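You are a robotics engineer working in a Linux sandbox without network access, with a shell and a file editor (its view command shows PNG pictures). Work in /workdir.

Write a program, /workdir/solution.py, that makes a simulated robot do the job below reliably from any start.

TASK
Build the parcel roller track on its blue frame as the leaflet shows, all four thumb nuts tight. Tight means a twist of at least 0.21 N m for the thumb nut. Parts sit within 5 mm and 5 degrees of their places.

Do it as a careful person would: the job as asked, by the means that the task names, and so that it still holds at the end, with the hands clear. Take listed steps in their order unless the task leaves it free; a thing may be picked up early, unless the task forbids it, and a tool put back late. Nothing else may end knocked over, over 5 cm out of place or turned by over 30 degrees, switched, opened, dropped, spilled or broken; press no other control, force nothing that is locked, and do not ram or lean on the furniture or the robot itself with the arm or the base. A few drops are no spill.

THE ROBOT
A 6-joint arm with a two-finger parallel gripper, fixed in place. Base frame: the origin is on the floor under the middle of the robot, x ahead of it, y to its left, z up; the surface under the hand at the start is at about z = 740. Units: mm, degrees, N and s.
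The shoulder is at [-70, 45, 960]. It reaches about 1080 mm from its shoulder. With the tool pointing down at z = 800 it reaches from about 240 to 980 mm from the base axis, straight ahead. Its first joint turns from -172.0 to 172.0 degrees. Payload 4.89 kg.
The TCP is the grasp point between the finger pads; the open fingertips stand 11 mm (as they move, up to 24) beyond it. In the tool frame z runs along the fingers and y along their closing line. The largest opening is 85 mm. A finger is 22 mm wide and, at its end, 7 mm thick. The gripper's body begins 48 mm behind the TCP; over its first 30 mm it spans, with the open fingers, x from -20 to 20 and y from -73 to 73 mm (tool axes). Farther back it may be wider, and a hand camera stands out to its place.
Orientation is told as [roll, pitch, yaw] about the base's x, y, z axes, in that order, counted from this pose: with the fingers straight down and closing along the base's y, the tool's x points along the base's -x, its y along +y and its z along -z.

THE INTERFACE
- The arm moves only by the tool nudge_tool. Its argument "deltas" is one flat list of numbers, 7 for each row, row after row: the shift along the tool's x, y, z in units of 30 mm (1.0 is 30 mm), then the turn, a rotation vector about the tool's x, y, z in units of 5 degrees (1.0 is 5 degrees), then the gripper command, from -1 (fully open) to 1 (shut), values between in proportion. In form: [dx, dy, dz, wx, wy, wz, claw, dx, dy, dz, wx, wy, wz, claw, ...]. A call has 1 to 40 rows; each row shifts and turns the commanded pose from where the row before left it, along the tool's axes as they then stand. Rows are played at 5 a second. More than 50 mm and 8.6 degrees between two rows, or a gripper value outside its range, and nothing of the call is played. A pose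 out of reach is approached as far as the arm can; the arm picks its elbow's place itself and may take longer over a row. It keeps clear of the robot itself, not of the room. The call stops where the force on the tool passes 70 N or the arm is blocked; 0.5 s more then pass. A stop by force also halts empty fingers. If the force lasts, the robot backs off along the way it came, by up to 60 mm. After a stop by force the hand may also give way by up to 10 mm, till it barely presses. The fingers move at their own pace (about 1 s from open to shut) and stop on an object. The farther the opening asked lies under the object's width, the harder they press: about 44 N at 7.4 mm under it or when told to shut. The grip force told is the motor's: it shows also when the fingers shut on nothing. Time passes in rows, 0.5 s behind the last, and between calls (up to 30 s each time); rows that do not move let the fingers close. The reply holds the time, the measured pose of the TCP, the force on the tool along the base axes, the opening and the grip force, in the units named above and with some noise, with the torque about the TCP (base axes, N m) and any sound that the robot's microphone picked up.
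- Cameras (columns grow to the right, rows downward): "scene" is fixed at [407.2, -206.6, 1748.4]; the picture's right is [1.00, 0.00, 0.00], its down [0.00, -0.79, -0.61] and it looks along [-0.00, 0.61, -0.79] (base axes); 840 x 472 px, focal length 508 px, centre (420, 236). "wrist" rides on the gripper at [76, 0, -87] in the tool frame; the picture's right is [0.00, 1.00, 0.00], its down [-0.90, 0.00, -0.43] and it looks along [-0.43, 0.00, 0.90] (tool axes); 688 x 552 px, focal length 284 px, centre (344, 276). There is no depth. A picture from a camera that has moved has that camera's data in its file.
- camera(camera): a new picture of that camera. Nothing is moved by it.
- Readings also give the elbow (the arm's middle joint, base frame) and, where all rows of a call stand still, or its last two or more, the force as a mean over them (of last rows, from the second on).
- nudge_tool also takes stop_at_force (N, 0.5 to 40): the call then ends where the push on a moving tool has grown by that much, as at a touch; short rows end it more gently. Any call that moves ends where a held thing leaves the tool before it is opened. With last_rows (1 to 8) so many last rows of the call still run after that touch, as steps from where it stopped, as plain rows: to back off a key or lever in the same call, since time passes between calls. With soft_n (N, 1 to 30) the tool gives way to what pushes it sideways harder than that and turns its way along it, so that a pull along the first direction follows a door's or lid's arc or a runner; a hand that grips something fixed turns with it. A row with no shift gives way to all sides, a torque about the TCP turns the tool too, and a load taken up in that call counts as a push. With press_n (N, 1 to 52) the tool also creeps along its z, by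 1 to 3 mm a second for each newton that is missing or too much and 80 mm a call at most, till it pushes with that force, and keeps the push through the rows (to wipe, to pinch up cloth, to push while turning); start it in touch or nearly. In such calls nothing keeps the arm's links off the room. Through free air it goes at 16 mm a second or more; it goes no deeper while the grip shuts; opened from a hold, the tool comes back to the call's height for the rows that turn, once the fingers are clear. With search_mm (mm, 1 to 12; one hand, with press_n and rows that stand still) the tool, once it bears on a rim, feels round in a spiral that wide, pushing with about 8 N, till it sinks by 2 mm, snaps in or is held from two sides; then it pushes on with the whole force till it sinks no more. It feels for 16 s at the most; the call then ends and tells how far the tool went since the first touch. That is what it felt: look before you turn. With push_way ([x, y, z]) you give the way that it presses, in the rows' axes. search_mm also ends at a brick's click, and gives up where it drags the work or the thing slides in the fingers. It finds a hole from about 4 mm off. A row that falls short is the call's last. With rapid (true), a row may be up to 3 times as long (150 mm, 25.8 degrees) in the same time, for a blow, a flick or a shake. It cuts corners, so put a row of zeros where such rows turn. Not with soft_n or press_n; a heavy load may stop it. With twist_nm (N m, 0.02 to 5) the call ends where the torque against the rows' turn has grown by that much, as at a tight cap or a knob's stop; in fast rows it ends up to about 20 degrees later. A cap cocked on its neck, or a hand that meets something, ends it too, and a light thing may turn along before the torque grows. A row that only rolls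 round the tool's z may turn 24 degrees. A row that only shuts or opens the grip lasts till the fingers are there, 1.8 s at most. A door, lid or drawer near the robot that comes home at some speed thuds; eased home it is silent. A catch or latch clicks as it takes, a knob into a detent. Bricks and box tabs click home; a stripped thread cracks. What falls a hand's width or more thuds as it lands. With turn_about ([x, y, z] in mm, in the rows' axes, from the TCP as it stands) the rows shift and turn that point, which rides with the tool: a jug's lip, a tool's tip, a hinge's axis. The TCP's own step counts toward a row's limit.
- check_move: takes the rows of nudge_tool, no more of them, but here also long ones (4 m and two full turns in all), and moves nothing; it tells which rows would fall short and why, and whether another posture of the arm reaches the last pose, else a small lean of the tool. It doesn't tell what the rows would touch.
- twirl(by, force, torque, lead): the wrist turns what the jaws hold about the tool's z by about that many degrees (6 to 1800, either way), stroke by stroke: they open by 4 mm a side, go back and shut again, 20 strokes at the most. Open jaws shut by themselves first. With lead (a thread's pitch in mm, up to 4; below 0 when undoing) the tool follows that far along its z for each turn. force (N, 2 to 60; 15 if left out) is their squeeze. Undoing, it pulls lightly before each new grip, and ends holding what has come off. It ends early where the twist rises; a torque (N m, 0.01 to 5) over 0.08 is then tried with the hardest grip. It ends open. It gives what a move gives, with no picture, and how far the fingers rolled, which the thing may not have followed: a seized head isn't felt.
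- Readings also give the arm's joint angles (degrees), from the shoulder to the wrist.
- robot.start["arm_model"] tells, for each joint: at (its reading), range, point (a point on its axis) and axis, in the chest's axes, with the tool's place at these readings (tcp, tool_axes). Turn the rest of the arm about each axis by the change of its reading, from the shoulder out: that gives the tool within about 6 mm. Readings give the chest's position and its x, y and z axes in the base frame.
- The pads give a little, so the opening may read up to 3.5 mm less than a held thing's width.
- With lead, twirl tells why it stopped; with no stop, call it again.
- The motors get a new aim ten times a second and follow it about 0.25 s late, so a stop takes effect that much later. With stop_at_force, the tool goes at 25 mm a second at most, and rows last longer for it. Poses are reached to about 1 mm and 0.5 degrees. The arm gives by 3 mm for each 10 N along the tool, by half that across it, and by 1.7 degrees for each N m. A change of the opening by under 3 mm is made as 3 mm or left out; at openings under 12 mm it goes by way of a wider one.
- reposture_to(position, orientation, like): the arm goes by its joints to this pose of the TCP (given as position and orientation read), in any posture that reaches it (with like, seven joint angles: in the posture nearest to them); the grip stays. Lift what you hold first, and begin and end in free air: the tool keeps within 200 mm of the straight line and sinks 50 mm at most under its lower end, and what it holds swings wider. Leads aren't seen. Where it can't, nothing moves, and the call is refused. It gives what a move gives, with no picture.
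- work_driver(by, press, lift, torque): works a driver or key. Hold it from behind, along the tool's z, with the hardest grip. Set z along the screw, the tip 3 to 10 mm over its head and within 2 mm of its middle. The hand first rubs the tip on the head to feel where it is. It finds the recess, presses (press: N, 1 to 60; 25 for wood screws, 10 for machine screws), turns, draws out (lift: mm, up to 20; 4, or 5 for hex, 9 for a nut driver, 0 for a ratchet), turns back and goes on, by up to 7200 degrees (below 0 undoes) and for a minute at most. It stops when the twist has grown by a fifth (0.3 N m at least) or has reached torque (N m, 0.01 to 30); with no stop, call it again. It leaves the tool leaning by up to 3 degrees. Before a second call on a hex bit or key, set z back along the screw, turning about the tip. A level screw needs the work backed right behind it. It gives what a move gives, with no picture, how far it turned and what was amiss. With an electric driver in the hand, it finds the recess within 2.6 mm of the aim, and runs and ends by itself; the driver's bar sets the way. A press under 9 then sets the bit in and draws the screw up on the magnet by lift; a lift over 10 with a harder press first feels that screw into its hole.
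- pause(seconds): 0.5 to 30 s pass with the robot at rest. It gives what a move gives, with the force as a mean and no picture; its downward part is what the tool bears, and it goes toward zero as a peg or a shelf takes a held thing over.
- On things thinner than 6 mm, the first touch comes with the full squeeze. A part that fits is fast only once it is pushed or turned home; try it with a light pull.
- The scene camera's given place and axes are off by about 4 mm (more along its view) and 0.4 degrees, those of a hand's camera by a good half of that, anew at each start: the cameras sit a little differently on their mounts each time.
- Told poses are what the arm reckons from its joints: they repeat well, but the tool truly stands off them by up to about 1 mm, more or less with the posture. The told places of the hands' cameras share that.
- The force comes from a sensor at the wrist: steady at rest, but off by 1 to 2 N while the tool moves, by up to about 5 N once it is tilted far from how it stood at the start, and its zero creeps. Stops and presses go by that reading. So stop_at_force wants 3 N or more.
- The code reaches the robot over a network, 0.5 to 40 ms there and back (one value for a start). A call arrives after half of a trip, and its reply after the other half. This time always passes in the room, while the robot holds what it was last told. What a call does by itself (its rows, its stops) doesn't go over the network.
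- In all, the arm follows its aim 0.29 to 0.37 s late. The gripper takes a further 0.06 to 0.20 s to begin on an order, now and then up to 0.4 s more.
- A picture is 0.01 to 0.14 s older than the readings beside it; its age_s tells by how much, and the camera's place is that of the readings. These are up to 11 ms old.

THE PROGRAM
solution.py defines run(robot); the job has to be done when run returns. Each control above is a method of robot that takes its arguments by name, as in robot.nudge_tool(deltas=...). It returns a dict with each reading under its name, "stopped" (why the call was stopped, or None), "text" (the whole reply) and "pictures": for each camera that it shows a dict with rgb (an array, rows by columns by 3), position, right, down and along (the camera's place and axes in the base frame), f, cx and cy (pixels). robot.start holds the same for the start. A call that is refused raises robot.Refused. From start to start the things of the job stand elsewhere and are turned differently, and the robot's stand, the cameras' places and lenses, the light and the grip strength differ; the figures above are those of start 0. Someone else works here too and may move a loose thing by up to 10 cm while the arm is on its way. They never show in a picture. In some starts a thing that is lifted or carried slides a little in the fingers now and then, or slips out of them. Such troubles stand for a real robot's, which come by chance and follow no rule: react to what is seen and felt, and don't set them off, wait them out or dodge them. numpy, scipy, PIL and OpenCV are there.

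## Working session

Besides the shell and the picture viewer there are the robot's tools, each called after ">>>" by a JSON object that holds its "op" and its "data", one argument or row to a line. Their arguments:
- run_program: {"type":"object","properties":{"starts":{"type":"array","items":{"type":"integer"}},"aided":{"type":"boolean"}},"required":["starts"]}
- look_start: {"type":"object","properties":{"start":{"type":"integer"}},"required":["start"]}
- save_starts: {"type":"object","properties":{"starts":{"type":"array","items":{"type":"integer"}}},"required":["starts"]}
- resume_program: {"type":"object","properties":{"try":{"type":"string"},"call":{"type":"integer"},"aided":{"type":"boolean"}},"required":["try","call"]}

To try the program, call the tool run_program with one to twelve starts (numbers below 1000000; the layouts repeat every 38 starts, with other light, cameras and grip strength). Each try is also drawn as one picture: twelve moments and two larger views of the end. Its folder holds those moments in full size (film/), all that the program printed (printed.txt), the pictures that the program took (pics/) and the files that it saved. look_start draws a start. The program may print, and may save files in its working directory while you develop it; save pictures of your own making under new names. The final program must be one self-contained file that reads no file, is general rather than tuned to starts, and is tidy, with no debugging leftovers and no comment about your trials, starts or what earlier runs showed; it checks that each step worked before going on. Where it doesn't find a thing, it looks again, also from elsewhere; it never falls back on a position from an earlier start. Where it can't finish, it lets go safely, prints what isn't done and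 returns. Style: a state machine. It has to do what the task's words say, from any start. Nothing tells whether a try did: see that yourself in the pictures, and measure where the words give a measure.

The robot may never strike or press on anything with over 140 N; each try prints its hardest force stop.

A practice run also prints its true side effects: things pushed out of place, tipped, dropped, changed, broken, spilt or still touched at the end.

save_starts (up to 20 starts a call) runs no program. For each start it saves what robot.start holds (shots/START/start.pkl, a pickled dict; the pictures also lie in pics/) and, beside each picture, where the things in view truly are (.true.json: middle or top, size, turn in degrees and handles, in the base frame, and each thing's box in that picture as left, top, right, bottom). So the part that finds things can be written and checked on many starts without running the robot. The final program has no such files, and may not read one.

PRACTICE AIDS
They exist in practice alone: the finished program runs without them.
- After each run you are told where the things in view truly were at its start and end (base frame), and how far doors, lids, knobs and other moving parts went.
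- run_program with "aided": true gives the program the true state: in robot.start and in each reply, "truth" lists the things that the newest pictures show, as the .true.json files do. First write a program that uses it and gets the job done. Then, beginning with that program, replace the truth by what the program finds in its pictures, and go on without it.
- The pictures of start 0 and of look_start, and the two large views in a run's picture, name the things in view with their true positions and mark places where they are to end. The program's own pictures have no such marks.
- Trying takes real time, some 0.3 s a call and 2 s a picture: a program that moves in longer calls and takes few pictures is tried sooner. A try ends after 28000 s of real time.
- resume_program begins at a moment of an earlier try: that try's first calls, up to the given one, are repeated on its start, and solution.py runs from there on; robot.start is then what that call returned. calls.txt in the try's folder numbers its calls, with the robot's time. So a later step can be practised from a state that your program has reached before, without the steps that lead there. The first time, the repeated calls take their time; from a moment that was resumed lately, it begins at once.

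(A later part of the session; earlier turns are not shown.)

View /workdir/v/s.png

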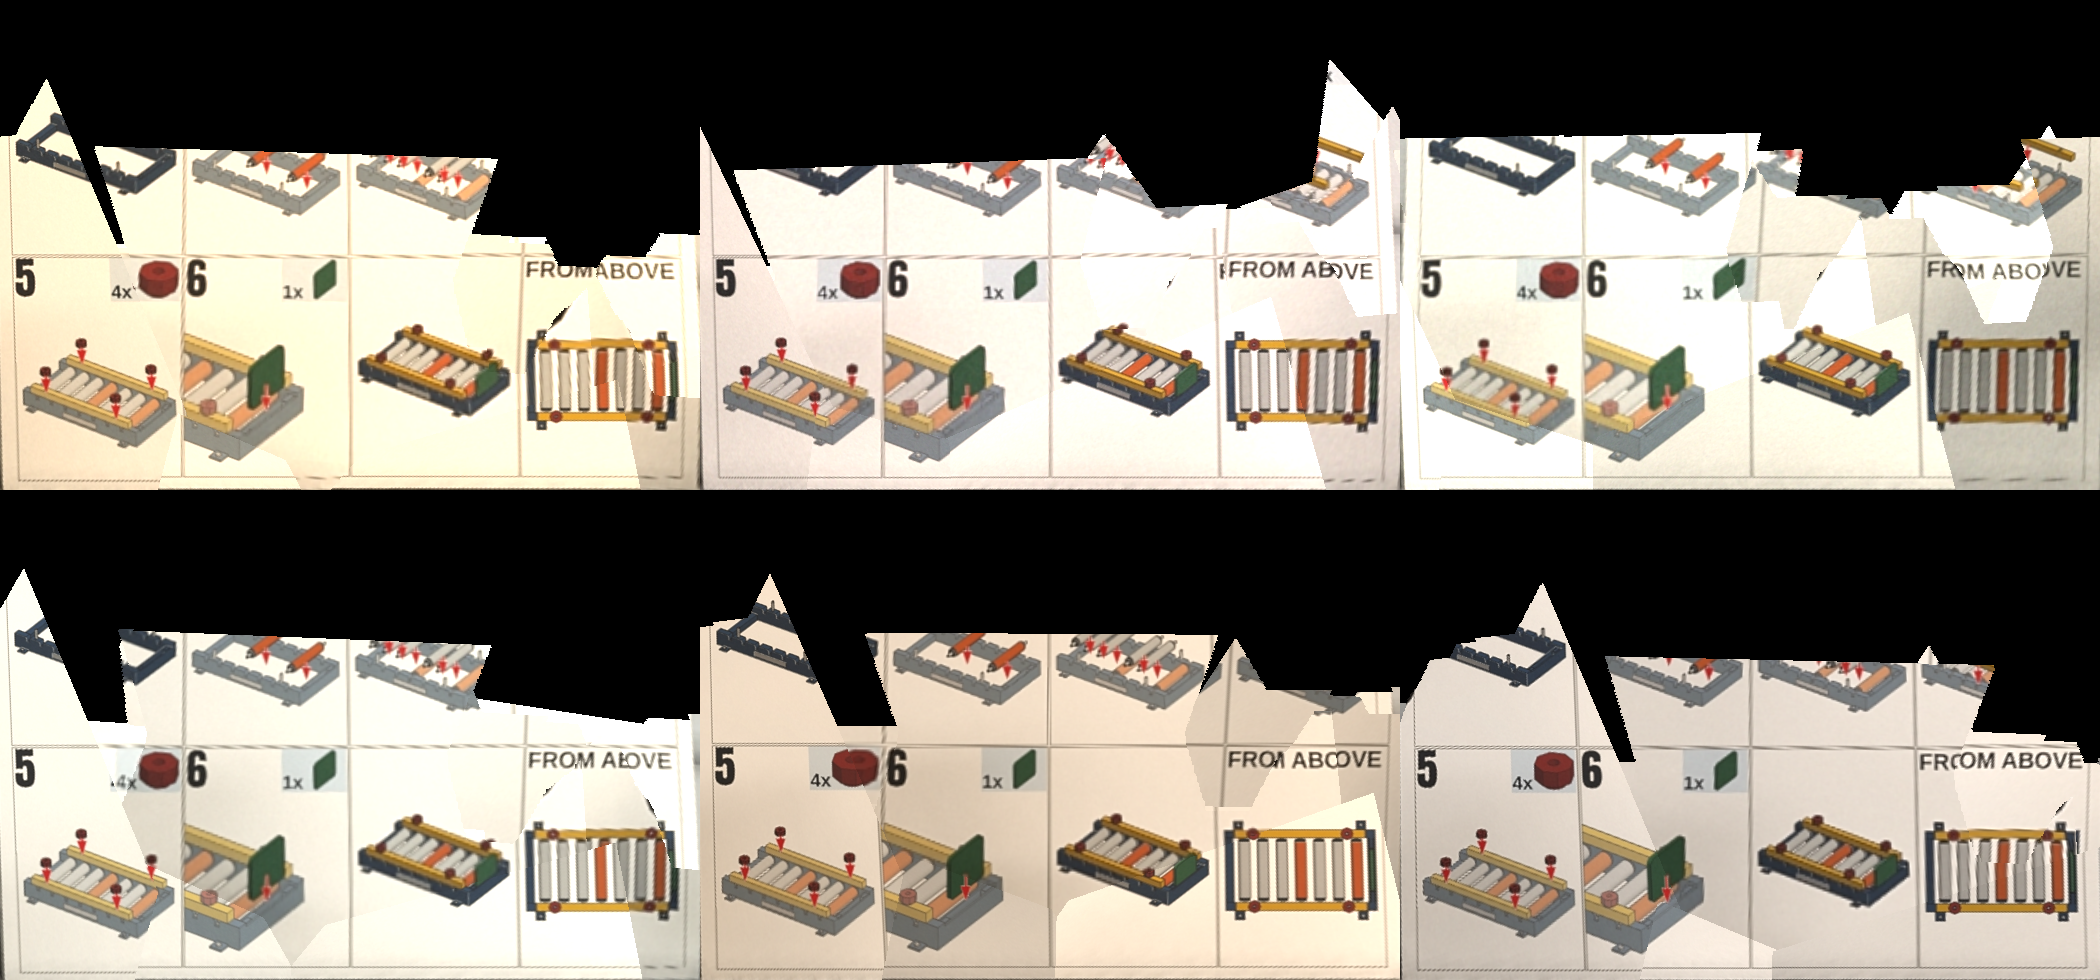

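```bash
cd /workdir; grep -h 'twirl' runs/045_*/log.txt | tail -4 | cut -c1-520; grep -h 'twirl' runs/045_*/log.txt | grep -c 'torque asked'; grep -hio 'crack[a-z]*\|thud[a-z]*\|click[a-z]*' runs/045_*/log.txt | sort | uniq -c
```

```text
      #296 twirl {'by': 1440, 'force': 20, 'torque': 0.3, 'lead': 1.25} rows=0 z=836.2 F=[-0.6, 0.5, -0.3] T=[-0.05, -0.09, 0.02] w=40.8 mean force: [-0.57, 0.43, -0.29] | fingers rolled: 181.0 | strokes: 4 | stopped: the twist at the wrist rose to the torque asked for
      #319 twirl {'by': 1440, 'force': 20, 'torque': 0.3, 'lead': 1.25} rows=0 z=837.7 F=[-0.4, 0.6, -0.8] T=[-0.06, -0.06, 0.02] w=40.8 mean force: [-0.35, 0.37, -0.82] | fingers rolled: 950.0 | strokes: 6
      #320 twirl {'by': 1440, 'force': 20, 'torque': 0.3, 'lead': 1.25} rows=0 z=835.5 F=[-0.5, 0.0, -1.0] T=[0.01, -0.07, 0.01] w=40.8 mean force: [-0.62, -0.32, -0.85] | fingers rolled: 900.0 | strokes: 6
      #321 twirl {'by': 1440, 'force': 20, 'torque': 0.3, 'lead': 1.25} rows=0 z=835.4 F=[-0.7, 0.0, -0.5] T=[0.03, -0.08, 0.01] w=40.8 mean force: [-0.55, -0.17, -0.75] | fingers rolled: 203.0 | strokes: 4 | stopped: the twist at the wrist rose to the torque asked for
40
      1 thud
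```

>>> {"op": "run_program", "data": {
  "starts": [238,239,240,241,242,243,244,245,246,247]
}}

```text
start 238: the program ran to its end; ended at 1167 s after 345 calls; force stops 0; side effects: none; picture: runs/046_start238/film.png
truly, at the start (base frame, mm): steel roller middle [314.0, 765.0, 759.0], turned -36.0 degrees; steel roller middle [114.0, 634.0, 763.0], turned 41.0 degrees; steel roller middle [160.0, 410.0, 754.0], turned -126.0 degrees; brake roller middle [264.0, 820.0, 759.0], turned 132.0 degrees; steel roller middle [150.0, 665.0, 763.0], turned 41.0 degrees; steel roller middle [298.0, 447.0, 754.0], turned -172.0 degrees; brake roller middle [78.0, 602.0, 763.0], turned 41.0 degrees; guide bar middle [542.0, 231.0, 750.0], turned 48.0 degrees; guide bar middle [562.0, 187.0, 750.0], turned 45.0 degrees; end stop middle [601.0, 124.0, 790.0], turned -50.0 degrees; thumb nut middle [376.0, 148.0, 749.0], turned 146.0 degrees; thumb nut middle [539.0, 12.0, 749.0], turned 145.0 degrees; thumb nut middle [675.0, 61.0, 749.0], turned -158.0 degrees; thumb nut middle [509.0, 61.0, 749.0], turned 41.0 degrees; slotted block middle [601.0, 124.0, 755.0], turned -50.0 degrees
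truly, at the end (base frame, mm): steel roller middle [267.0, 497.0, 775.0], turned -45.0 degrees; steel roller middle [300.0, 465.0, 775.0], turned -45.0 degrees; steel roller middle [429.0, 335.0, 775.0], turned 135.0 degrees; brake roller middle [461.0, 302.0, 775.0], turned 135.0 degrees; steel roller middle [331.0, 432.0, 775.0], turned -45.0 degrees; steel roller middle [396.0, 367.0, 775.0], turned 135.0 degrees; brake roller middle [364.0, 399.0, 775.0], turned -45.0 degrees; guide bar middle [426.0, 462.0, 795.0], turned 135.0 degrees; guide bar middle [302.0, 338.0, 795.0], turned 135.0 degrees; end stop middle [487.0, 276.0, 794.0], turned -45.0 degrees; thumb nut middle [345.0, 543.0, 814.0], turned -47.0 degrees; thumb nut middle [221.0, 419.0, 814.0], turned -140.0 degrees; thumb nut middle [383.0, 256.0, 814.0], turned -138.0 degrees; thumb nut middle [508.0, 380.0, 814.0], turned 42.0 degrees; leaflet middle [605.0, 602.0, 873.0], turned -51.0 degrees; roller cradle middle [186.0, 696.0, 754.0], turned 41.0 degrees
The track is built and its four thumb nuts are tight.
END sim 1167s real 1262s cpu 54 calls 345 pics 102

start 239: the program ran to its end; ended at 1326 s after 458 calls; force stops 0; side effects: none; picture: runs/046_start239/film.png
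truly, at the start (base frame, mm): steel roller middle [849.0, 541.0, 754.0], turned 54.0 degrees; steel roller middle [473.0, 521.0, 763.0], turned -6.0 degrees; steel roller middle [568.0, 511.0, 763.0], turned -6.0 degrees; brake roller middle [663.0, 500.0, 763.0], turned -6.0 degrees; steel roller middle [521.0, 516.0, 763.0], turned -6.0 degrees; steel roller middle [616.0, 505.0, 763.0], turned -6.0 degrees; brake roller middle [426.0, 526.0, 763.0], turned -6.0 degrees; guide bar middle [557.0, -32.0, 750.0], turned -8.0 degrees; guide bar middle [561.0, -110.0, 750.0], turned -1.0 degrees; end stop middle [626.0, -199.0, 790.0], turned -97.0 degrees; thumb nut middle [631.0, 217.0, 749.0], turned 69.0 degrees; thumb nut middle [634.0, 138.0, 749.0], turned 154.0 degrees; thumb nut middle [525.0, -202.0, 749.0], turned 164.0 degrees; thumb nut middle [410.0, 100.0, 749.0], turned -10.0 degrees; roller cradle middle [568.0, 511.0, 754.0], turned -6.0 degrees
truly, at the end (base frame, mm): steel roller middle [590.0, 83.0, 775.0], turned 90.0 degrees; steel roller middle [590.0, 313.0, 775.0], turned -90.0 degrees; steel roller middle [591.0, 221.0, 775.0], turned -90.0 degrees; brake roller middle [589.0, 37.0, 775.0], turned -90.0 degrees; steel roller middle [590.0, 267.0, 775.0], turned -90.0 degrees; steel roller middle [590.0, 129.0, 775.0], turned -90.0 degrees; brake roller middle [590.0, 175.0, 775.0], turned -90.0 degrees; guide bar middle [503.0, 176.0, 795.0], turned 90.0 degrees; guide bar middle [678.0, 176.0, 795.0], turned 90.0 degrees; end stop middle [589.0, 0.0, 794.0], turned 90.0 degrees; thumb nut middle [502.0, 290.0, 814.0], turned 91.0 degrees; thumb nut middle [502.0, 60.0, 814.0], turned 180.0 degrees; thumb nut middle [678.0, 290.0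, 814.0], turned 179.0 degrees; thumb nut middle [678.0, 60.0, 814.0], turned 94.0 degrees; leaflet middle [899.0, 181.0, 873.0], turned -98.0 degrees; roller cradle middle [568.0, 511.0, 754.0], turned -6.0 degrees
lift: stopped in row 8: the held thing left the tool; the commanded pose is now th
set_in: the thumb nut sits askew in the fingers
The track is built and its four thumb nuts are tight.
END sim 1326s real 1404s cpu 62 calls 458 pics 139

start 240: the program ran to its end; ended at 1228 s after 380 calls; force stops 0; side effects: none; picture: runs/046_start240/film.png
truly, at the start (base frame, mm): steel roller middle [763.0, 466.0, 763.0], turned -2.0 degrees; steel roller middle [523.0, 474.0, 763.0], turned -2.0 degrees; steel roller middle [619.0, 471.0, 763.0], turned -2.0 degrees; brake roller middle [913.0, 508.0, 754.0], turned 6.0 degrees; steel roller middle [680.0, 143.0, 754.0], turned 168.0 degrees; steel roller middle [667.0, 469.0, 763.0], turned -2.0 degrees; brake roller middle [476.0, 475.0, 763.0], turned -2.0 degrees; guide bar middle [624.0, -126.0, 750.0], turned -3.0 degrees; guide bar middle [816.0, -195.0, 750.0], turned -173.0 degrees; end stop middle [653.0, -291.0, 790.0], turned -98.0 degrees; thumb nut middle [446.0, 111.0, 749.0], turned -127.0 degrees; thumb nut middle [499.0, -347.0, 749.0], turned 86.0 degrees; thumb nut middle [455.0, 183.0, 749.0], turned -2.0 degrees; thumb nut middle [634.0, -24.0, 749.0], turned -106.0 degrees; roller cradle middle [619.0, 471.0, 754.0], turned -2.0 degrees
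truly, at the end (base frame, mm): steel roller middle [640.0, 33.0, 775.0], turned -90.0 degrees; steel roller middle [640.0, 217.0, 775.0], turned -90.0 degrees; steel roller middle [640.0, 171.0, 775.0], turned -90.0 degrees; brake roller middle [640.0, -13.0, 775.0], turned -90.0 degrees; steel roller middle [641.0, 263.0, 775.0], turned 90.0 degrees; steel roller middle [640.0, 79.0, 775.0], turned -90.0 degrees; brake roller middle [640.0, 125.0, 775.0], turned -90.0 degrees; guide bar middle [728.0, 125.0, 795.0], turned 90.0 degrees; guide bar middle [552.0, 125.0, 795.0], turned -90.0 degrees; end stop middle [639.0, -50.0, 794.0], turned 90.0 degrees; thumb nut middle [552.0, 240.0, 814.0], turned -2.0 degrees; thumb nut middle [552.0, 10.0, 814.0], turned 131.0 degrees; thumb nut middle [728.0, 240.0, 814.0], turned -96.0 degrees; thumb nut middle [728.0, 10.0, 814.0], turned -94.0 degrees; leaflet middle [929.0, 107.0, 873.0], turned -93.0 degrees; roller cradle middle [619.0, 471.0, 754.0], turned -2.0 degrees
park: stopped in row 10: the held thing left the tool; the commanded pose is now t
The track is built and its four thumb nuts are tight.
END sim 1228s real 1365s cpu 84 calls 380 pics 116

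start 241: the program ran to its end; ended at 1308 s after 401 calls; force stops 0; side effects: none; picture: runs/046_start241/film.png
truly, at the start (base frame, mm): steel roller middle [313.0, 912.0, 754.0], turned 31.0 degrees; steel roller middle [266.0, 418.0, 754.0], turned -137.0 degrees; steel roller middle [163.0, 703.0, 763.0], turned 42.0 degrees; brake roller middle [234.0, 767.0, 763.0], turned 42.0 degrees; steel roller middle [409.0, 489.0, 754.0], turned 177.0 degrees; steel roller middle [199.0, 735.0, 763.0], turned 42.0 degrees; brake roller middle [57.0, 607.0, 763.0], turned 42.0 degrees; guide bar middle [612.0, 311.0, 750.0], turned 43.0 degrees; guide bar middle [632.0, 267.0, 750.0], turned 45.0 degrees; end stop middle [679.0, 161.0, 790.0], turned -59.0 degrees; thumb nut middle [526.0, 430.0, 749.0], turned -155.0 degrees; thumb nut middle [408.0, 262.0, 749.0], turned 124.0 degrees; thumb nut middle [590.0, 81.0, 749.0], turned 179.0 degrees; thumb nut middle [486.0, 134.0, 749.0], turned 72.0 degrees
truly, at the end (base frame, mm): steel roller middle [500.0, 405.0, 775.0], turned -45.0 degrees; steel roller middle [468.0, 437.0, 775.0], turned 135.0 degrees; steel roller middle [338.0, 568.0, 775.0], turned -45.0 degrees; brake roller middle [435.0, 471.0, 775.0], turned -45.0 degrees; steel roller middle [403.0, 503.0, 775.0], turned -45.0 degrees; steel roller middle [370.0, 535.0, 775.0], turned -45.0 degrees; brake roller middle [532.0, 373.0, 775.0], turned -45.0 degrees; guide bar middle [497.0, 533.0, 795.0], turned 135.0 degrees; guide bar middle [373.0, 408.0, 795.0], turned 135.0 degrees; end stop middle [557.0, 346.0, 794.0], turned -45.0 degrees; thumb nut middle [578.0, 451.0, 814.0], turned 179.0 degrees; thumb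 nut middle [291.0, 489.0, 814.0], turned -179.0 degrees; thumb nut middle [416.0, 614.0, 814.0], turned 134.0 degrees; thumb nut middle [454.0, 327.0, 814.0], turned 90.0 degrees; leaflet middle [691.0, 640.0, 873.0], turned -48.0 degrees; roller cradle middle [164.0, 703.0, 754.0], turned 42.0 degrees
carry: stopped in row 6: the held thing left the tool; the commanded pose is now t
The track is built and its four thumb nuts are tight.
END sim 1308s real 1396s cpu 83 calls 401 pics 121

start 242: the program ran to its end; ended at 1155 s after 345 calls; force stops 0; side effects: none; picture: runs/046_start242/film.png
truly, at the start (base frame, mm): steel roller middle [367.0, 890.0, 754.0], turned 101.0 degrees; steel roller middle [88.0, 710.0, 763.0], turned 39.0 degrees; steel roller middle [163.0, 770.0, 763.0], turned 39.0 degrees; brake roller middle [237.0, 830.0, 763.0], turned 39.0 degrees; steel roller middle [314.0, 516.0, 754.0], turned -92.0 degrees; steel roller middle [200.0, 800.0, 763.0], turned 39.0 degrees; brake roller middle [51.0, 680.0, 763.0], turned 39.0 degrees; guide bar middle [503.0, 286.0, 750.0], turned -134.0 degrees; guide bar middle [660.0, 346.0, 750.0], turned -130.0 degrees; end stop middle [692.0, 255.0, 790.0], turned -48.0 degrees; thumb nut middle [551.0, 100.0, 749.0], turned -123.0 degrees; thumb nut middle [602.0, 165.0, 749.0], turned 82.0 degrees; thumb nut middle [680.0, 66.0, 749.0], turned -88.0 degrees; thumb nut middle [492.0, 192.0, 749.0], turned -68.0 degrees
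truly, at the end (base frame, mm): steel roller middle [429.0, 405.0, 775.0], turned 135.0 degrees; steel roller middle [266.0, 568.0, 775.0], turned -45.0 degrees; steel roller middle [299.0, 535.0, 775.0], turned -45.0 degrees; brake roller middle [364.0, 470.0, 775.0], turned -45.0 degrees; steel roller middle [397.0, 438.0, 775.0], turned 135.0 degrees; steel roller middle [332.0, 503.0, 775.0], turned -45.0 degrees; brake roller middle [462.0, 373.0, 775.0], turned -45.0 degrees; guide bar middle [427.0, 533.0, 795.0], turned -45.0 degrees; guide bar middle [302.0, 409.0, 795.0], turned -45.0 degrees; end stop middle [487.0, 346.0, 794.0], turned -45.0 degrees; thumb nut middle [383.0, 327.0, 814.0], turned -91.0 degrees; thumb nut middle [345.0, 614.0, 814.0], turned 45.0 degrees; thumb nut middle [508.0, 451.0, 814.0], turned -47.0 degrees; thumb nut middle [221.0, 489.0, 814.0], turned 0.0 degrees; leaflet middle [559.0, 661.0, 873.0], turned -50.0 degrees; roller cradle middle [163.0, 770.0, 754.0], turned 39.0 degrees
The track is built and its four thumb nuts are tight.
END sim 1155s real 1167s cpu 52 calls 345 pics 102

start 243: the program ran to its end; ended at 1153 s after 345 calls; force stops 0; side effects: none; picture: runs/046_start243/film.png
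truly, at the start (base frame, mm): steel roller middle [715.0, 572.0, 763.0], turned -2.0 degrees; steel roller middle [476.0, 578.0, 763.0], turned -2.0 degrees; steel roller middle [571.0, 576.0, 763.0], turned -2.0 degrees; brake roller middle [586.0, 267.0, 754.0], turned 168.0 degrees; steel roller middle [523.0, 577.0, 763.0], turned -2.0 degrees; steel roller middle [619.0, 574.0, 763.0], turned -2.0 degrees; brake roller middle [428.0, 580.0, 763.0], turned -2.0 degrees; guide bar middle [630.0, -13.0, 750.0], turned 0.0 degrees; guide bar middle [555.0, -53.0, 750.0], turned 0.0 degrees; end stop middle [674.0, -135.0, 790.0], turned -103.0 degrees; thumb nut middle [389.0, 82.0, 749.0], turned 65.0 degrees; thumb nut middle [656.0, -272.0, 749.0], turned -56.0 degrees; thumb nut middle [640.0, 125.0, 749.0], turned -49.0 degrees; thumb nut middle [428.0, 144.0, 749.0], turned -145.0 degrees; slotted block middle [674.0, -135.0, 755.0], turned -103.0 degrees
truly, at the end (base frame, mm): steel roller middle [591.0, 134.0, 775.0], turned -90.0 degrees; steel roller middle [590.0, 364.0, 775.0], turned -90.0 degrees; steel roller middle [590.0, 271.0, 775.0], turned -90.0 degrees; brake roller middle [590.0, 226.0, 775.0], turned 90.0 degrees; steel roller middle [590.0, 318.0, 775.0], turned -90.0 degrees; steel roller middle [590.0, 179.0, 775.0], turned -90.0 degrees; brake roller middle [590.0, 88.0, 775.0], turned -90.0 degrees; guide bar middle [678.0, 225.0, 795.0], turned 90.0 degrees; guide bar middle [502.0, 225.0, 795.0], turned 90.0 degrees; end stop middle [589.0, 51.0, 794.0], turned -90.0 degrees; thumb nut middle [678.0, 110.0, 814.0], turned -178.0 degrees; thumb nut middle [678.0, 340.0, 814.0], turned -46.0 degrees; thumb nut middle [502.0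, 110.0, 814.0], turned -43.0 degrees; thumb nut middle [502.0, 340.0, 814.0], turned -2.0 degrees; leaflet middle [889.0, 258.0, 873.0], turned -82.0 degrees; roller cradle middle [571.0, 576.0, 754.0], turned -2.0 degrees
The track is built and its four thumb nuts are tight.
END sim 1153s real 1179s cpu 51 calls 345 pics 102

start 244: the program ran to its end; ended at 1667 s after 577 calls; force stops 0; side effects: none; picture: runs/046_start244/film.png
truly, at the start (base frame, mm): steel roller middle [836.0, 355.0, 754.0], turned 76.0 degrees; steel roller middle [505.0, 304.0, 763.0], turned 2.0 degrees; steel roller middle [601.0, 307.0, 763.0], turned 2.0 degrees; brake roller middle [788.0, 258.0, 758.0], turned -87.0 degrees; steel roller middle [553.0, 306.0, 763.0], turned 2.0 degrees; steel roller middle [649.0, 309.0, 763.0], turned 2.0 degrees; brake roller middle [458.0, 303.0, 763.0], turned 2.0 degrees; guide bar middle [547.0, -242.0, 750.0], turned -5.0 degrees; guide bar middle [554.0, -310.0, 750.0], turned -6.0 degrees; end stop middle [651.0, -405.0, 790.0], turned -85.0 degrees; thumb nut middle [475.0, -399.0, 749.0], turned 36.0 degrees; thumb nut middle [628.0, -27.0, 749.0], turned -130.0 degrees; thumb nut middle [466.0, -82.0, 749.0], turned -129.0 degrees; thumb nut middle [757.0, -348.0, 749.0], turned 59.0 degrees; roller cradle middle [601.0, 307.0, 754.0], turned 2.0 degrees; leaflet middle [882.0, -74.0, 873.0], turned -87.0 degrees
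truly, at the end (base frame, mm): steel roller middle [590.0, 67.0, 775.0], turned 90.0 degrees; steel roller middle [590.0, 113.0, 775.0], turned -90.0 degrees; steel roller middle [590.0, -117.0, 775.0], turned -90.0 degrees; brake roller middle [590.0, -163.0, 775.0], turned -90.0 degrees; steel roller middle [590.0, 21.0, 775.0], turned -90.0 degrees; steel roller middle [590.0, -71.0, 775.0], turned -90.0 degrees; brake roller middle [590.0, -25.0, 775.0], turned -90.0 degrees; guide bar middle [502.0, -26.0, 795.0], turned 90.0 degrees; guide bar middle [678.0, -25.0, 795.0], turned 90.0 degrees; end stop middle [589.0, -200.0, 794.0], turned -90.0 degrees; thumb nut middle [678.0, 90.0, 814.0], turned -176.0 degrees; thumb nut middle [502.0, 90.0, 814.0], turned -86.0 degrees; thumb nut middle [502.0, -140.0, 814.0], turned 42.0 degrees; thumb nut middle [678.0, -140.0, 814.0], turned 44.0 degrees; leaflet middle [882.0, -74.0, 873.0], turned -87.0 degrees; roller cradle middle [601.0, 307.0, 754.0], turned 2.0 degrees
lift: stopped in row 8: the held thing left the tool; the commanded pose is now th
carry: stopped in row 4: the held thing left the tool; the commanded pose is now t
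carry: stopped in row 10: the held thing left the tool; the commanded pose is now 
choose: no end stop can be taken
choose: no end stop can be taken
choose: no end stop can be taken
The track is built and its four thumb nuts are tight.
END sim 1667s real 1717s cpu 206 calls 577 pics 202

start 245: the program ran to its end; ended at 1196 s after 375 calls; force stops 0; side effects: none; picture: runs/046_start245/film.png
truly, at the start (base frame, mm): steel roller middle [311.0, 810.0, 757.0], turned 114.0 degrees; steel roller middle [68.0, 603.0, 763.0], turned 41.0 degrees; steel roller middle [140.0, 667.0, 763.0], turned 41.0 degrees; brake roller middle [211.0, 730.0, 763.0], turned 41.0 degrees; steel roller middle [104.0, 635.0, 763.0], turned 41.0 degrees; steel roller middle [175.0, 698.0, 763.0], turned 41.0 degrees; brake roller middle [32.0, 572.0, 763.0], turned 41.0 degrees; guide bar middle [511.0, 240.0, 750.0], turned 48.0 degrees; guide bar middle [716.0, 301.0, 750.0], turned 44.0 degrees; end stop middle [692.0, 108.0, 790.0], turned -65.0 degrees; thumb nut middle [367.0, 307.0, 749.0], turned 144.0 degrees; thumb nut middle [573.0, 17.0, 749.0], turned 12.0 degrees; thumb nut middle [525.0, 75.0, 749.0], turned -179.0 degrees; thumb nut middle [543.0, 159.0, 749.0], turned 150.0 degrees; leaflet middle [637.0, 581.0, 873.0], turned -41.0 degrees
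truly, at the end (base frame, mm): steel roller middle [299.0, 465.0, 775.0], turned 135.0 degrees; steel roller middle [267.0, 498.0, 775.0], turned -45.0 degrees; steel roller middle [397.0, 367.0, 775.0], turned -45.0 degrees; brake roller middle [461.0, 302.0, 775.0], turned -45.0 degrees; steel roller middle [332.0, 432.0, 775.0], turned -45.0 degrees; steel roller middle [429.0, 335.0, 775.0], turned -45.0 degrees; brake roller middle [364.0, 399.0, 775.0], turned -45.0 degrees; guide bar middle [303.0, 337.0, 795.0], turned 135.0 degrees; guide bar middle [426.0, 461.0, 795.0], turned 135.0 degrees; end stop middle [488.0, 277.0, 794.0], turned -45.0 degrees; thumb nut middle [508.0, 380.0, 814.0], turned 134.0 degrees; thumb nut middle [383.0, 256.0, 814.0], turned 45.0 degrees; thumb nut middle [345.0, 543.0, 814.0], turned 131.0 degrees; thumb nut middle [221.0, 419.0, 814.0], turned -135.0 degrees; leaflet middle [637.0, 581.0, 873.0], turned -41.0 degrees; roller cradle middle [140.0, 667.0, 754.0], turned 41.0 degrees
The track is built and its four thumb nuts are tight.
END sim 1196s real 1358s cpu 54 calls 375 pics 112

start 246: the program ran to its end; ended at 1171 s after 351 calls; force stops 0; side effects: none; picture: runs/046_start246/film.png
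truly, at the start (base frame, mm): steel roller middle [339.0, 888.0, 754.0], turned 74.0 degrees; steel roller middle [67.0, 597.0, 763.0], turned 48.0 degrees; steel roller middle [389.0, 484.0, 754.0], turned 21.0 degrees; brake roller middle [196.0, 738.0, 763.0], turned 48.0 degrees; steel roller middle [99.0, 632.0, 763.0], turned 48.0 degrees; steel roller middle [164.0, 703.0, 763.0], turned 48.0 degrees; brake roller middle [35.0, 562.0, 763.0], turned 48.0 degrees; guide bar middle [569.0, 269.0, 750.0], turned 40.0 degrees; guide bar middle [643.0, 251.0, 750.0], turned 50.0 degrees; end stop middle [666.0, 145.0, 790.0], turned -60.0 degrees; thumb nut middle [286.0, 331.0, 749.0], turned 11.0 degrees; thumb nut middle [362.0, 212.0, 749.0], turned -11.0 degrees; thumb nut middle [550.0, 477.0, 749.0], turned 7.0 degrees; thumb nut middle [776.0, 237.0, 749.0], turned 51.0 degrees
truly, at the end (base frame, mm): steel roller middle [464.0, 370.0, 775.0], turned -45.0 degrees; steel roller middle [301.0, 532.0, 775.0], turned -45.0 degrees; steel roller middle [366.0, 467.0, 775.0], turned -45.0 degrees; brake roller middle [399.0, 435.0, 775.0], turned -45.0 degrees; steel roller middle [334.0, 500.0, 775.0], turned -45.0 degrees; steel roller middle [432.0, 402.0, 775.0], turned -45.0 degrees; brake roller middle [496.0, 337.0, 775.0], turned -45.0 degrees; guide bar middle [463.0, 498.0, 795.0], turned 135.0 degrees; guide bar middle [338.0, 373.0, 795.0], turned 135.0 degrees; end stop middle [522.0, 312.0, 794.0], turned -45.0 degrees; thumb nut middle [543.0, 416.0, 814.0], turned -1.0 degrees; thumb nut middle [256.0, 454.0, 814.0], turned 45.0 degrees; thumb nut middle [419.0, 291.0, 814.0], turned -2.0 degrees; thumb nut middle [380.0, 578.0, 814.0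], turned 1.0 degrees; leaflet middle [604.0, 681.0, 873.0], turned -45.0 degrees; roller cradle middle [132.0, 668.0, 754.0], turned 48.0 degrees
The track is built and its four thumb nuts are tight.
END sim 1171s real 1289s cpu 52 calls 351 pics 104

start 247: the program ran to its end; ended at 1253 s after 416 calls; force stops 0; side effects: none; picture: runs/046_start247/film.png
truly, at the start (base frame, mm): steel roller middle [778.0, -241.0, 763.0], turned -52.0 degrees; steel roller middle [630.0, -54.0, 763.0], turned -52.0 degrees; steel roller middle [689.0, -129.0, 763.0], turned -52.0 degrees; brake roller middle [749.0, -204.0, 763.0], turned -52.0 degrees; steel roller middle [659.0, -91.0, 763.0], turned -52.0 degrees; steel roller middle [719.0, -166.0, 763.0], turned -52.0 degrees; brake roller middle [600.0, -16.0, 763.0], turned -52.0 degrees; guide bar middle [218.0, -488.0, 750.0], turned 125.0 degrees; guide bar middle [284.0, -721.0, 750.0], turned -133.0 degrees; end stop middle [128.0, -566.0, 790.0], turned -127.0 degrees; thumb nut middle [12.0, -501.0, 749.0], turned -3.0 degrees; thumb nut middle [24.0, -601.0, 749.0], turned 69.0 degrees; thumb nut middle [452.0, -481.0, 749.0], turned 105.0 degrees; thumb nut middle [132.0, -747.0, 749.0], turned -161.0 degrees; roller cradle middle [689.0, -129.0, 754.0], turned -52.0 degrees; leaflet middle [621.0, -602.0, 873.0], turned -135.0 degrees
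truly, at the end (base frame, mm): steel roller middle [335.0, -429.0, 775.0], turned -135.0 degrees; steel roller middle [497.0, -266.0, 775.0], turned -135.0 degrees; steel roller middle [432.0, -332.0, 775.0], turned -135.0 degrees; brake roller middle [303.0, -462.0, 775.0], turned -135.0 degrees; steel roller middle [465.0, -299.0, 775.0], turned -135.0 degrees; steel roller middle [367.0, -396.0, 775.0], turned -135.0 degrees; brake roller middle [400.0, -365.0, 775.0], turned -135.0 degrees; guide bar middle [338.0, -302.0, 795.0], turned -135.0 degrees; guide bar middle [462.0, -426.0, 795.0], turned -135.0 degrees; end stop middle [276.0, -487.0, 794.0], turned -135.0 degrees; thumb nut middle [256.0, -383.0, 814.0], turned 83.0 degrees; thumb nut middle [380.0, -508.0, 814.0], turned -92.0 degrees; thumb nut middle [419.0, -221.0, 814.0], turned 138.0 degrees; thumb nut middle [543.0, -345.0, 814.0], turned 3.0 degrees; leaflet middle [621.0, -602.0, 873.0], turned -135.0 degrees; slotted block middle [128.0, -566.0, 755.0], turned -127.0 degrees
lift: stopped in row 7: the held thing left the tool; the commanded pose is now th
The track is built and its four thumb nuts are tight.
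END sim 1253s real 1391s cpu 75 calls 416 pics 123
```

```bash
cd /workdir; ls; ls runs | tail -25; cat mk.sh; wc -l src/*.py
```

```text
arm0.py
ba.py
cal.pkl
core0.py
data.py
dev_tail.py
drop_extra.py
e1.py
e2.py
e3.py
e4.py
ed.py
exphead.py
first.py
flip_extra.py
keep
lg.py
lint.py
mk.sh
mkdev.py
o1.py
o2.py
o3.py
o4.py
o5.py
o6.py
o7.py
o8.py
p1.py
p2.py
p3.py
p4.py
p5.py
pics
rough.pkl
rs.py
runs
sh.py
shots
slips.py
sol.py
solution.py
src
start0
t1.py
t10.py
t11.py
t11_after.txt
t11_after2.txt
t11_before.txt
t12.py
t13.py
t14.py
t15.py
t16.py
t17.py
t18.py
t19.py
t2.py
t20.py
t21.py
t22.py
t23.py
t24.py
t25.py
t26.py
t27.py
t28.py
t29.py
t3.py
t30.py
t31.py
t32.py
t33.py
t34.py
t35.py
t36.py
t37.py
t38.py
t39.py
t4.py
t40.py
t41.py
t42.py
t43.py
t44.py
t45.py
t5.py
t6.py
t7.py
t8.py
t9.py
toss_extra.py
truth_dump.py
util.py
v
044_start209
044_start210
044_start211
044_start212
044_start213
045_start228
045_start229
045_start230
045_start231
045_start232
045_start233
045_start234
045_start235
045_start236
045_start237
046_start238
046_start239
046_start240
046_start241
046_start242
046_start243
046_start244
046_start245
046_start246
046_start247
cd /workdir; python3 - <<'X'
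import glob,re
s=''.join(open(f).read() for f in sorted(glob.glob('src/[a-z]_*.py')))
s=re.sub(r'\n{4,}','\n\n\n',s)
s=re.sub(r'(\n    [^\n]*)\n\n(# ----------)',r'\1\n\n\n\2',s)
open('sol.py','w').write(s)
X
  121 src/a_geometry.py
  161 src/b_models.py
  103 src/c_vision.py
  153 src/d_fit.py
  293 src/e_search.py
  253 src/f_plan.py
  101 src/g_arm.py
  215 src/h_bench.py
  411 src/i_job.py
 1811 total
```

```bash
cd /workdir; grep -n "end stop\|choose\|mishap\|Mishap" runs/046_start244/log.txt | tail -60 | cut -c1-220
```

```text
4:[43s #27 pic14 cpu31] choose  
18:[91s #43 pic17 cpu33] choose thumb nut [  0. 140.  10.]
37:[120s #63 pic23 cpu35] choose brake roller [-0.  1. 57.]
56:[151s #83 pic29 cpu36] choose brake roller [138.   1.  57.]
75:[181s #103 pic35 cpu38] choose steel roller [-139.    0.   57.]
94:[209s #123 pic41 cpu40] choose steel roller [-92.   0.  57.]
113:[239s #143 pic47 cpu42] choose steel roller [-46.   0.  56.]
125:[290s #176 pic60 cpu46] choose steel roller [-332.   10.   23.]
144:[322s #196 pic66 cpu48] choose steel roller [46.  0. 57.]
163:[353s #216 pic72 cpu50] choose steel roller [93. -0. 57.]
184:[388s #241 pic80 cpu52] choose guide bar [-0. 88. 97.]
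203:[422s #261 pic86 cpu53] choose guide bar [  0. -88.  97.]
230:[617s #286 pic92 cpu57] choose thumb nut [-115.   88.   95.]
248:[671s #321 pic106 cpu73] choose thumb nut [323. 167.  44.]
275:[875s #346 pic112 cpu74] choose thumb nut [115.  88.  95.]
302:[1068s #371 pic118 cpu77] choose thumb nut [-115.  -88.   95.]
316:[1095s #387 pic121 cpu80] choose thumb nut [  60. -140.    9.]
343:[1295s #412 pic127 cpu81] choose thumb nut [115. -88.  95.]
344:[1295s #412 pic127 cpu81] approach end stop [380.  60.  50.]
345:      follow end stop True [-0.14 -0.22 -0.    0.   -0.   -0.08] agree 0.99/137
346:      follow end stop True [ 0.07 -0.06 -0.01 -0.    0.    0.09] agree 0.96/133
347:[1301s #416 pic129 cpu81] take end stop [380.  60.  50.]
350:[1307s #420 pic129 cpu81] lift end stop [380.  60.  50.]
354:[1311s #423 pic130 cpu81] carry end stop [380.  63.  83.]
357:[1313s #424 pic130 cpu81] recover end stop [380.  63.  83.]
358:[1315s #425 pic130 cpu81] survey end stop [380.  63.  83.]
359:      review end stop [ 0.  0. -0. -0.  0.  0.] agree 0.00 0.00/253
360:[1385s #461 pic148 cpu118] choose end stop [380.  63.  83.]
361:choose: no end stop can be taken
362:[1385s #461 pic148 cpu118] recover end stop [380.  63.  83.]
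363:[1385s #461 pic148 cpu118] survey end stop [380.  63.  83.]
364:[1478s #497 pic166 cpu155] choose end stop [380.  63.  83.]
365:choose: no end stop can be taken
366:[1478s #497 pic166 cpu155] recover end stop [380.  63.  83.]
367:[1478s #497 pic166 cpu155] survey end stop [380.  63.  83.]
368:[1569s #533 pic184 cpu189] choose end stop [380.  63.  83.]
369:choose: no end stop can be taken
370:[1569s #533 pic184 cpu189] recover end stop [380.  63.  83.]
371:[1569s #533 pic184 cpu189] survey end stop [380.  63.  83.]
372:[1622s #555 pic195 cpu204] choose end stop [380.  63.  83.]
373:[1622s #555 pic195 cpu205] approach end stop [257. 102.  51.]
374:      follow end stop True [-0.02 -1.47  0.17 -8.02 -0.63  0.65] agree 0.70/93
375:      follow end stop True [ 2.58  0.38 -0.01  0.    0.   -0.48] agree 0.80/133
376:[1642s #559 pic197 cpu205] take end stop [258. 105.  51.]
379:[1648s #563 pic197 cpu205] lift end stop [258. 105.  51.]
383:[1652s #566 pic198 cpu205] carry end stop [258. 104.  76.]
384:[1655s #567 pic198 cpu205] set_in end stop [258. 104.  76.]
389:[1662s #573 pic200 cpu206] check end stop [175.   0.  88.]
390:      in_seat end stop [-1.4   0.02  1.41  0.03 -0.11  0.14] agree 0.92 0.92/131
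391:[1664s #575 pic201 cpu206] choose end stop [175.   0.  88.]
392:[1664s #575 pic201 cpu206] finish end stop [175.   0.  88.]
```

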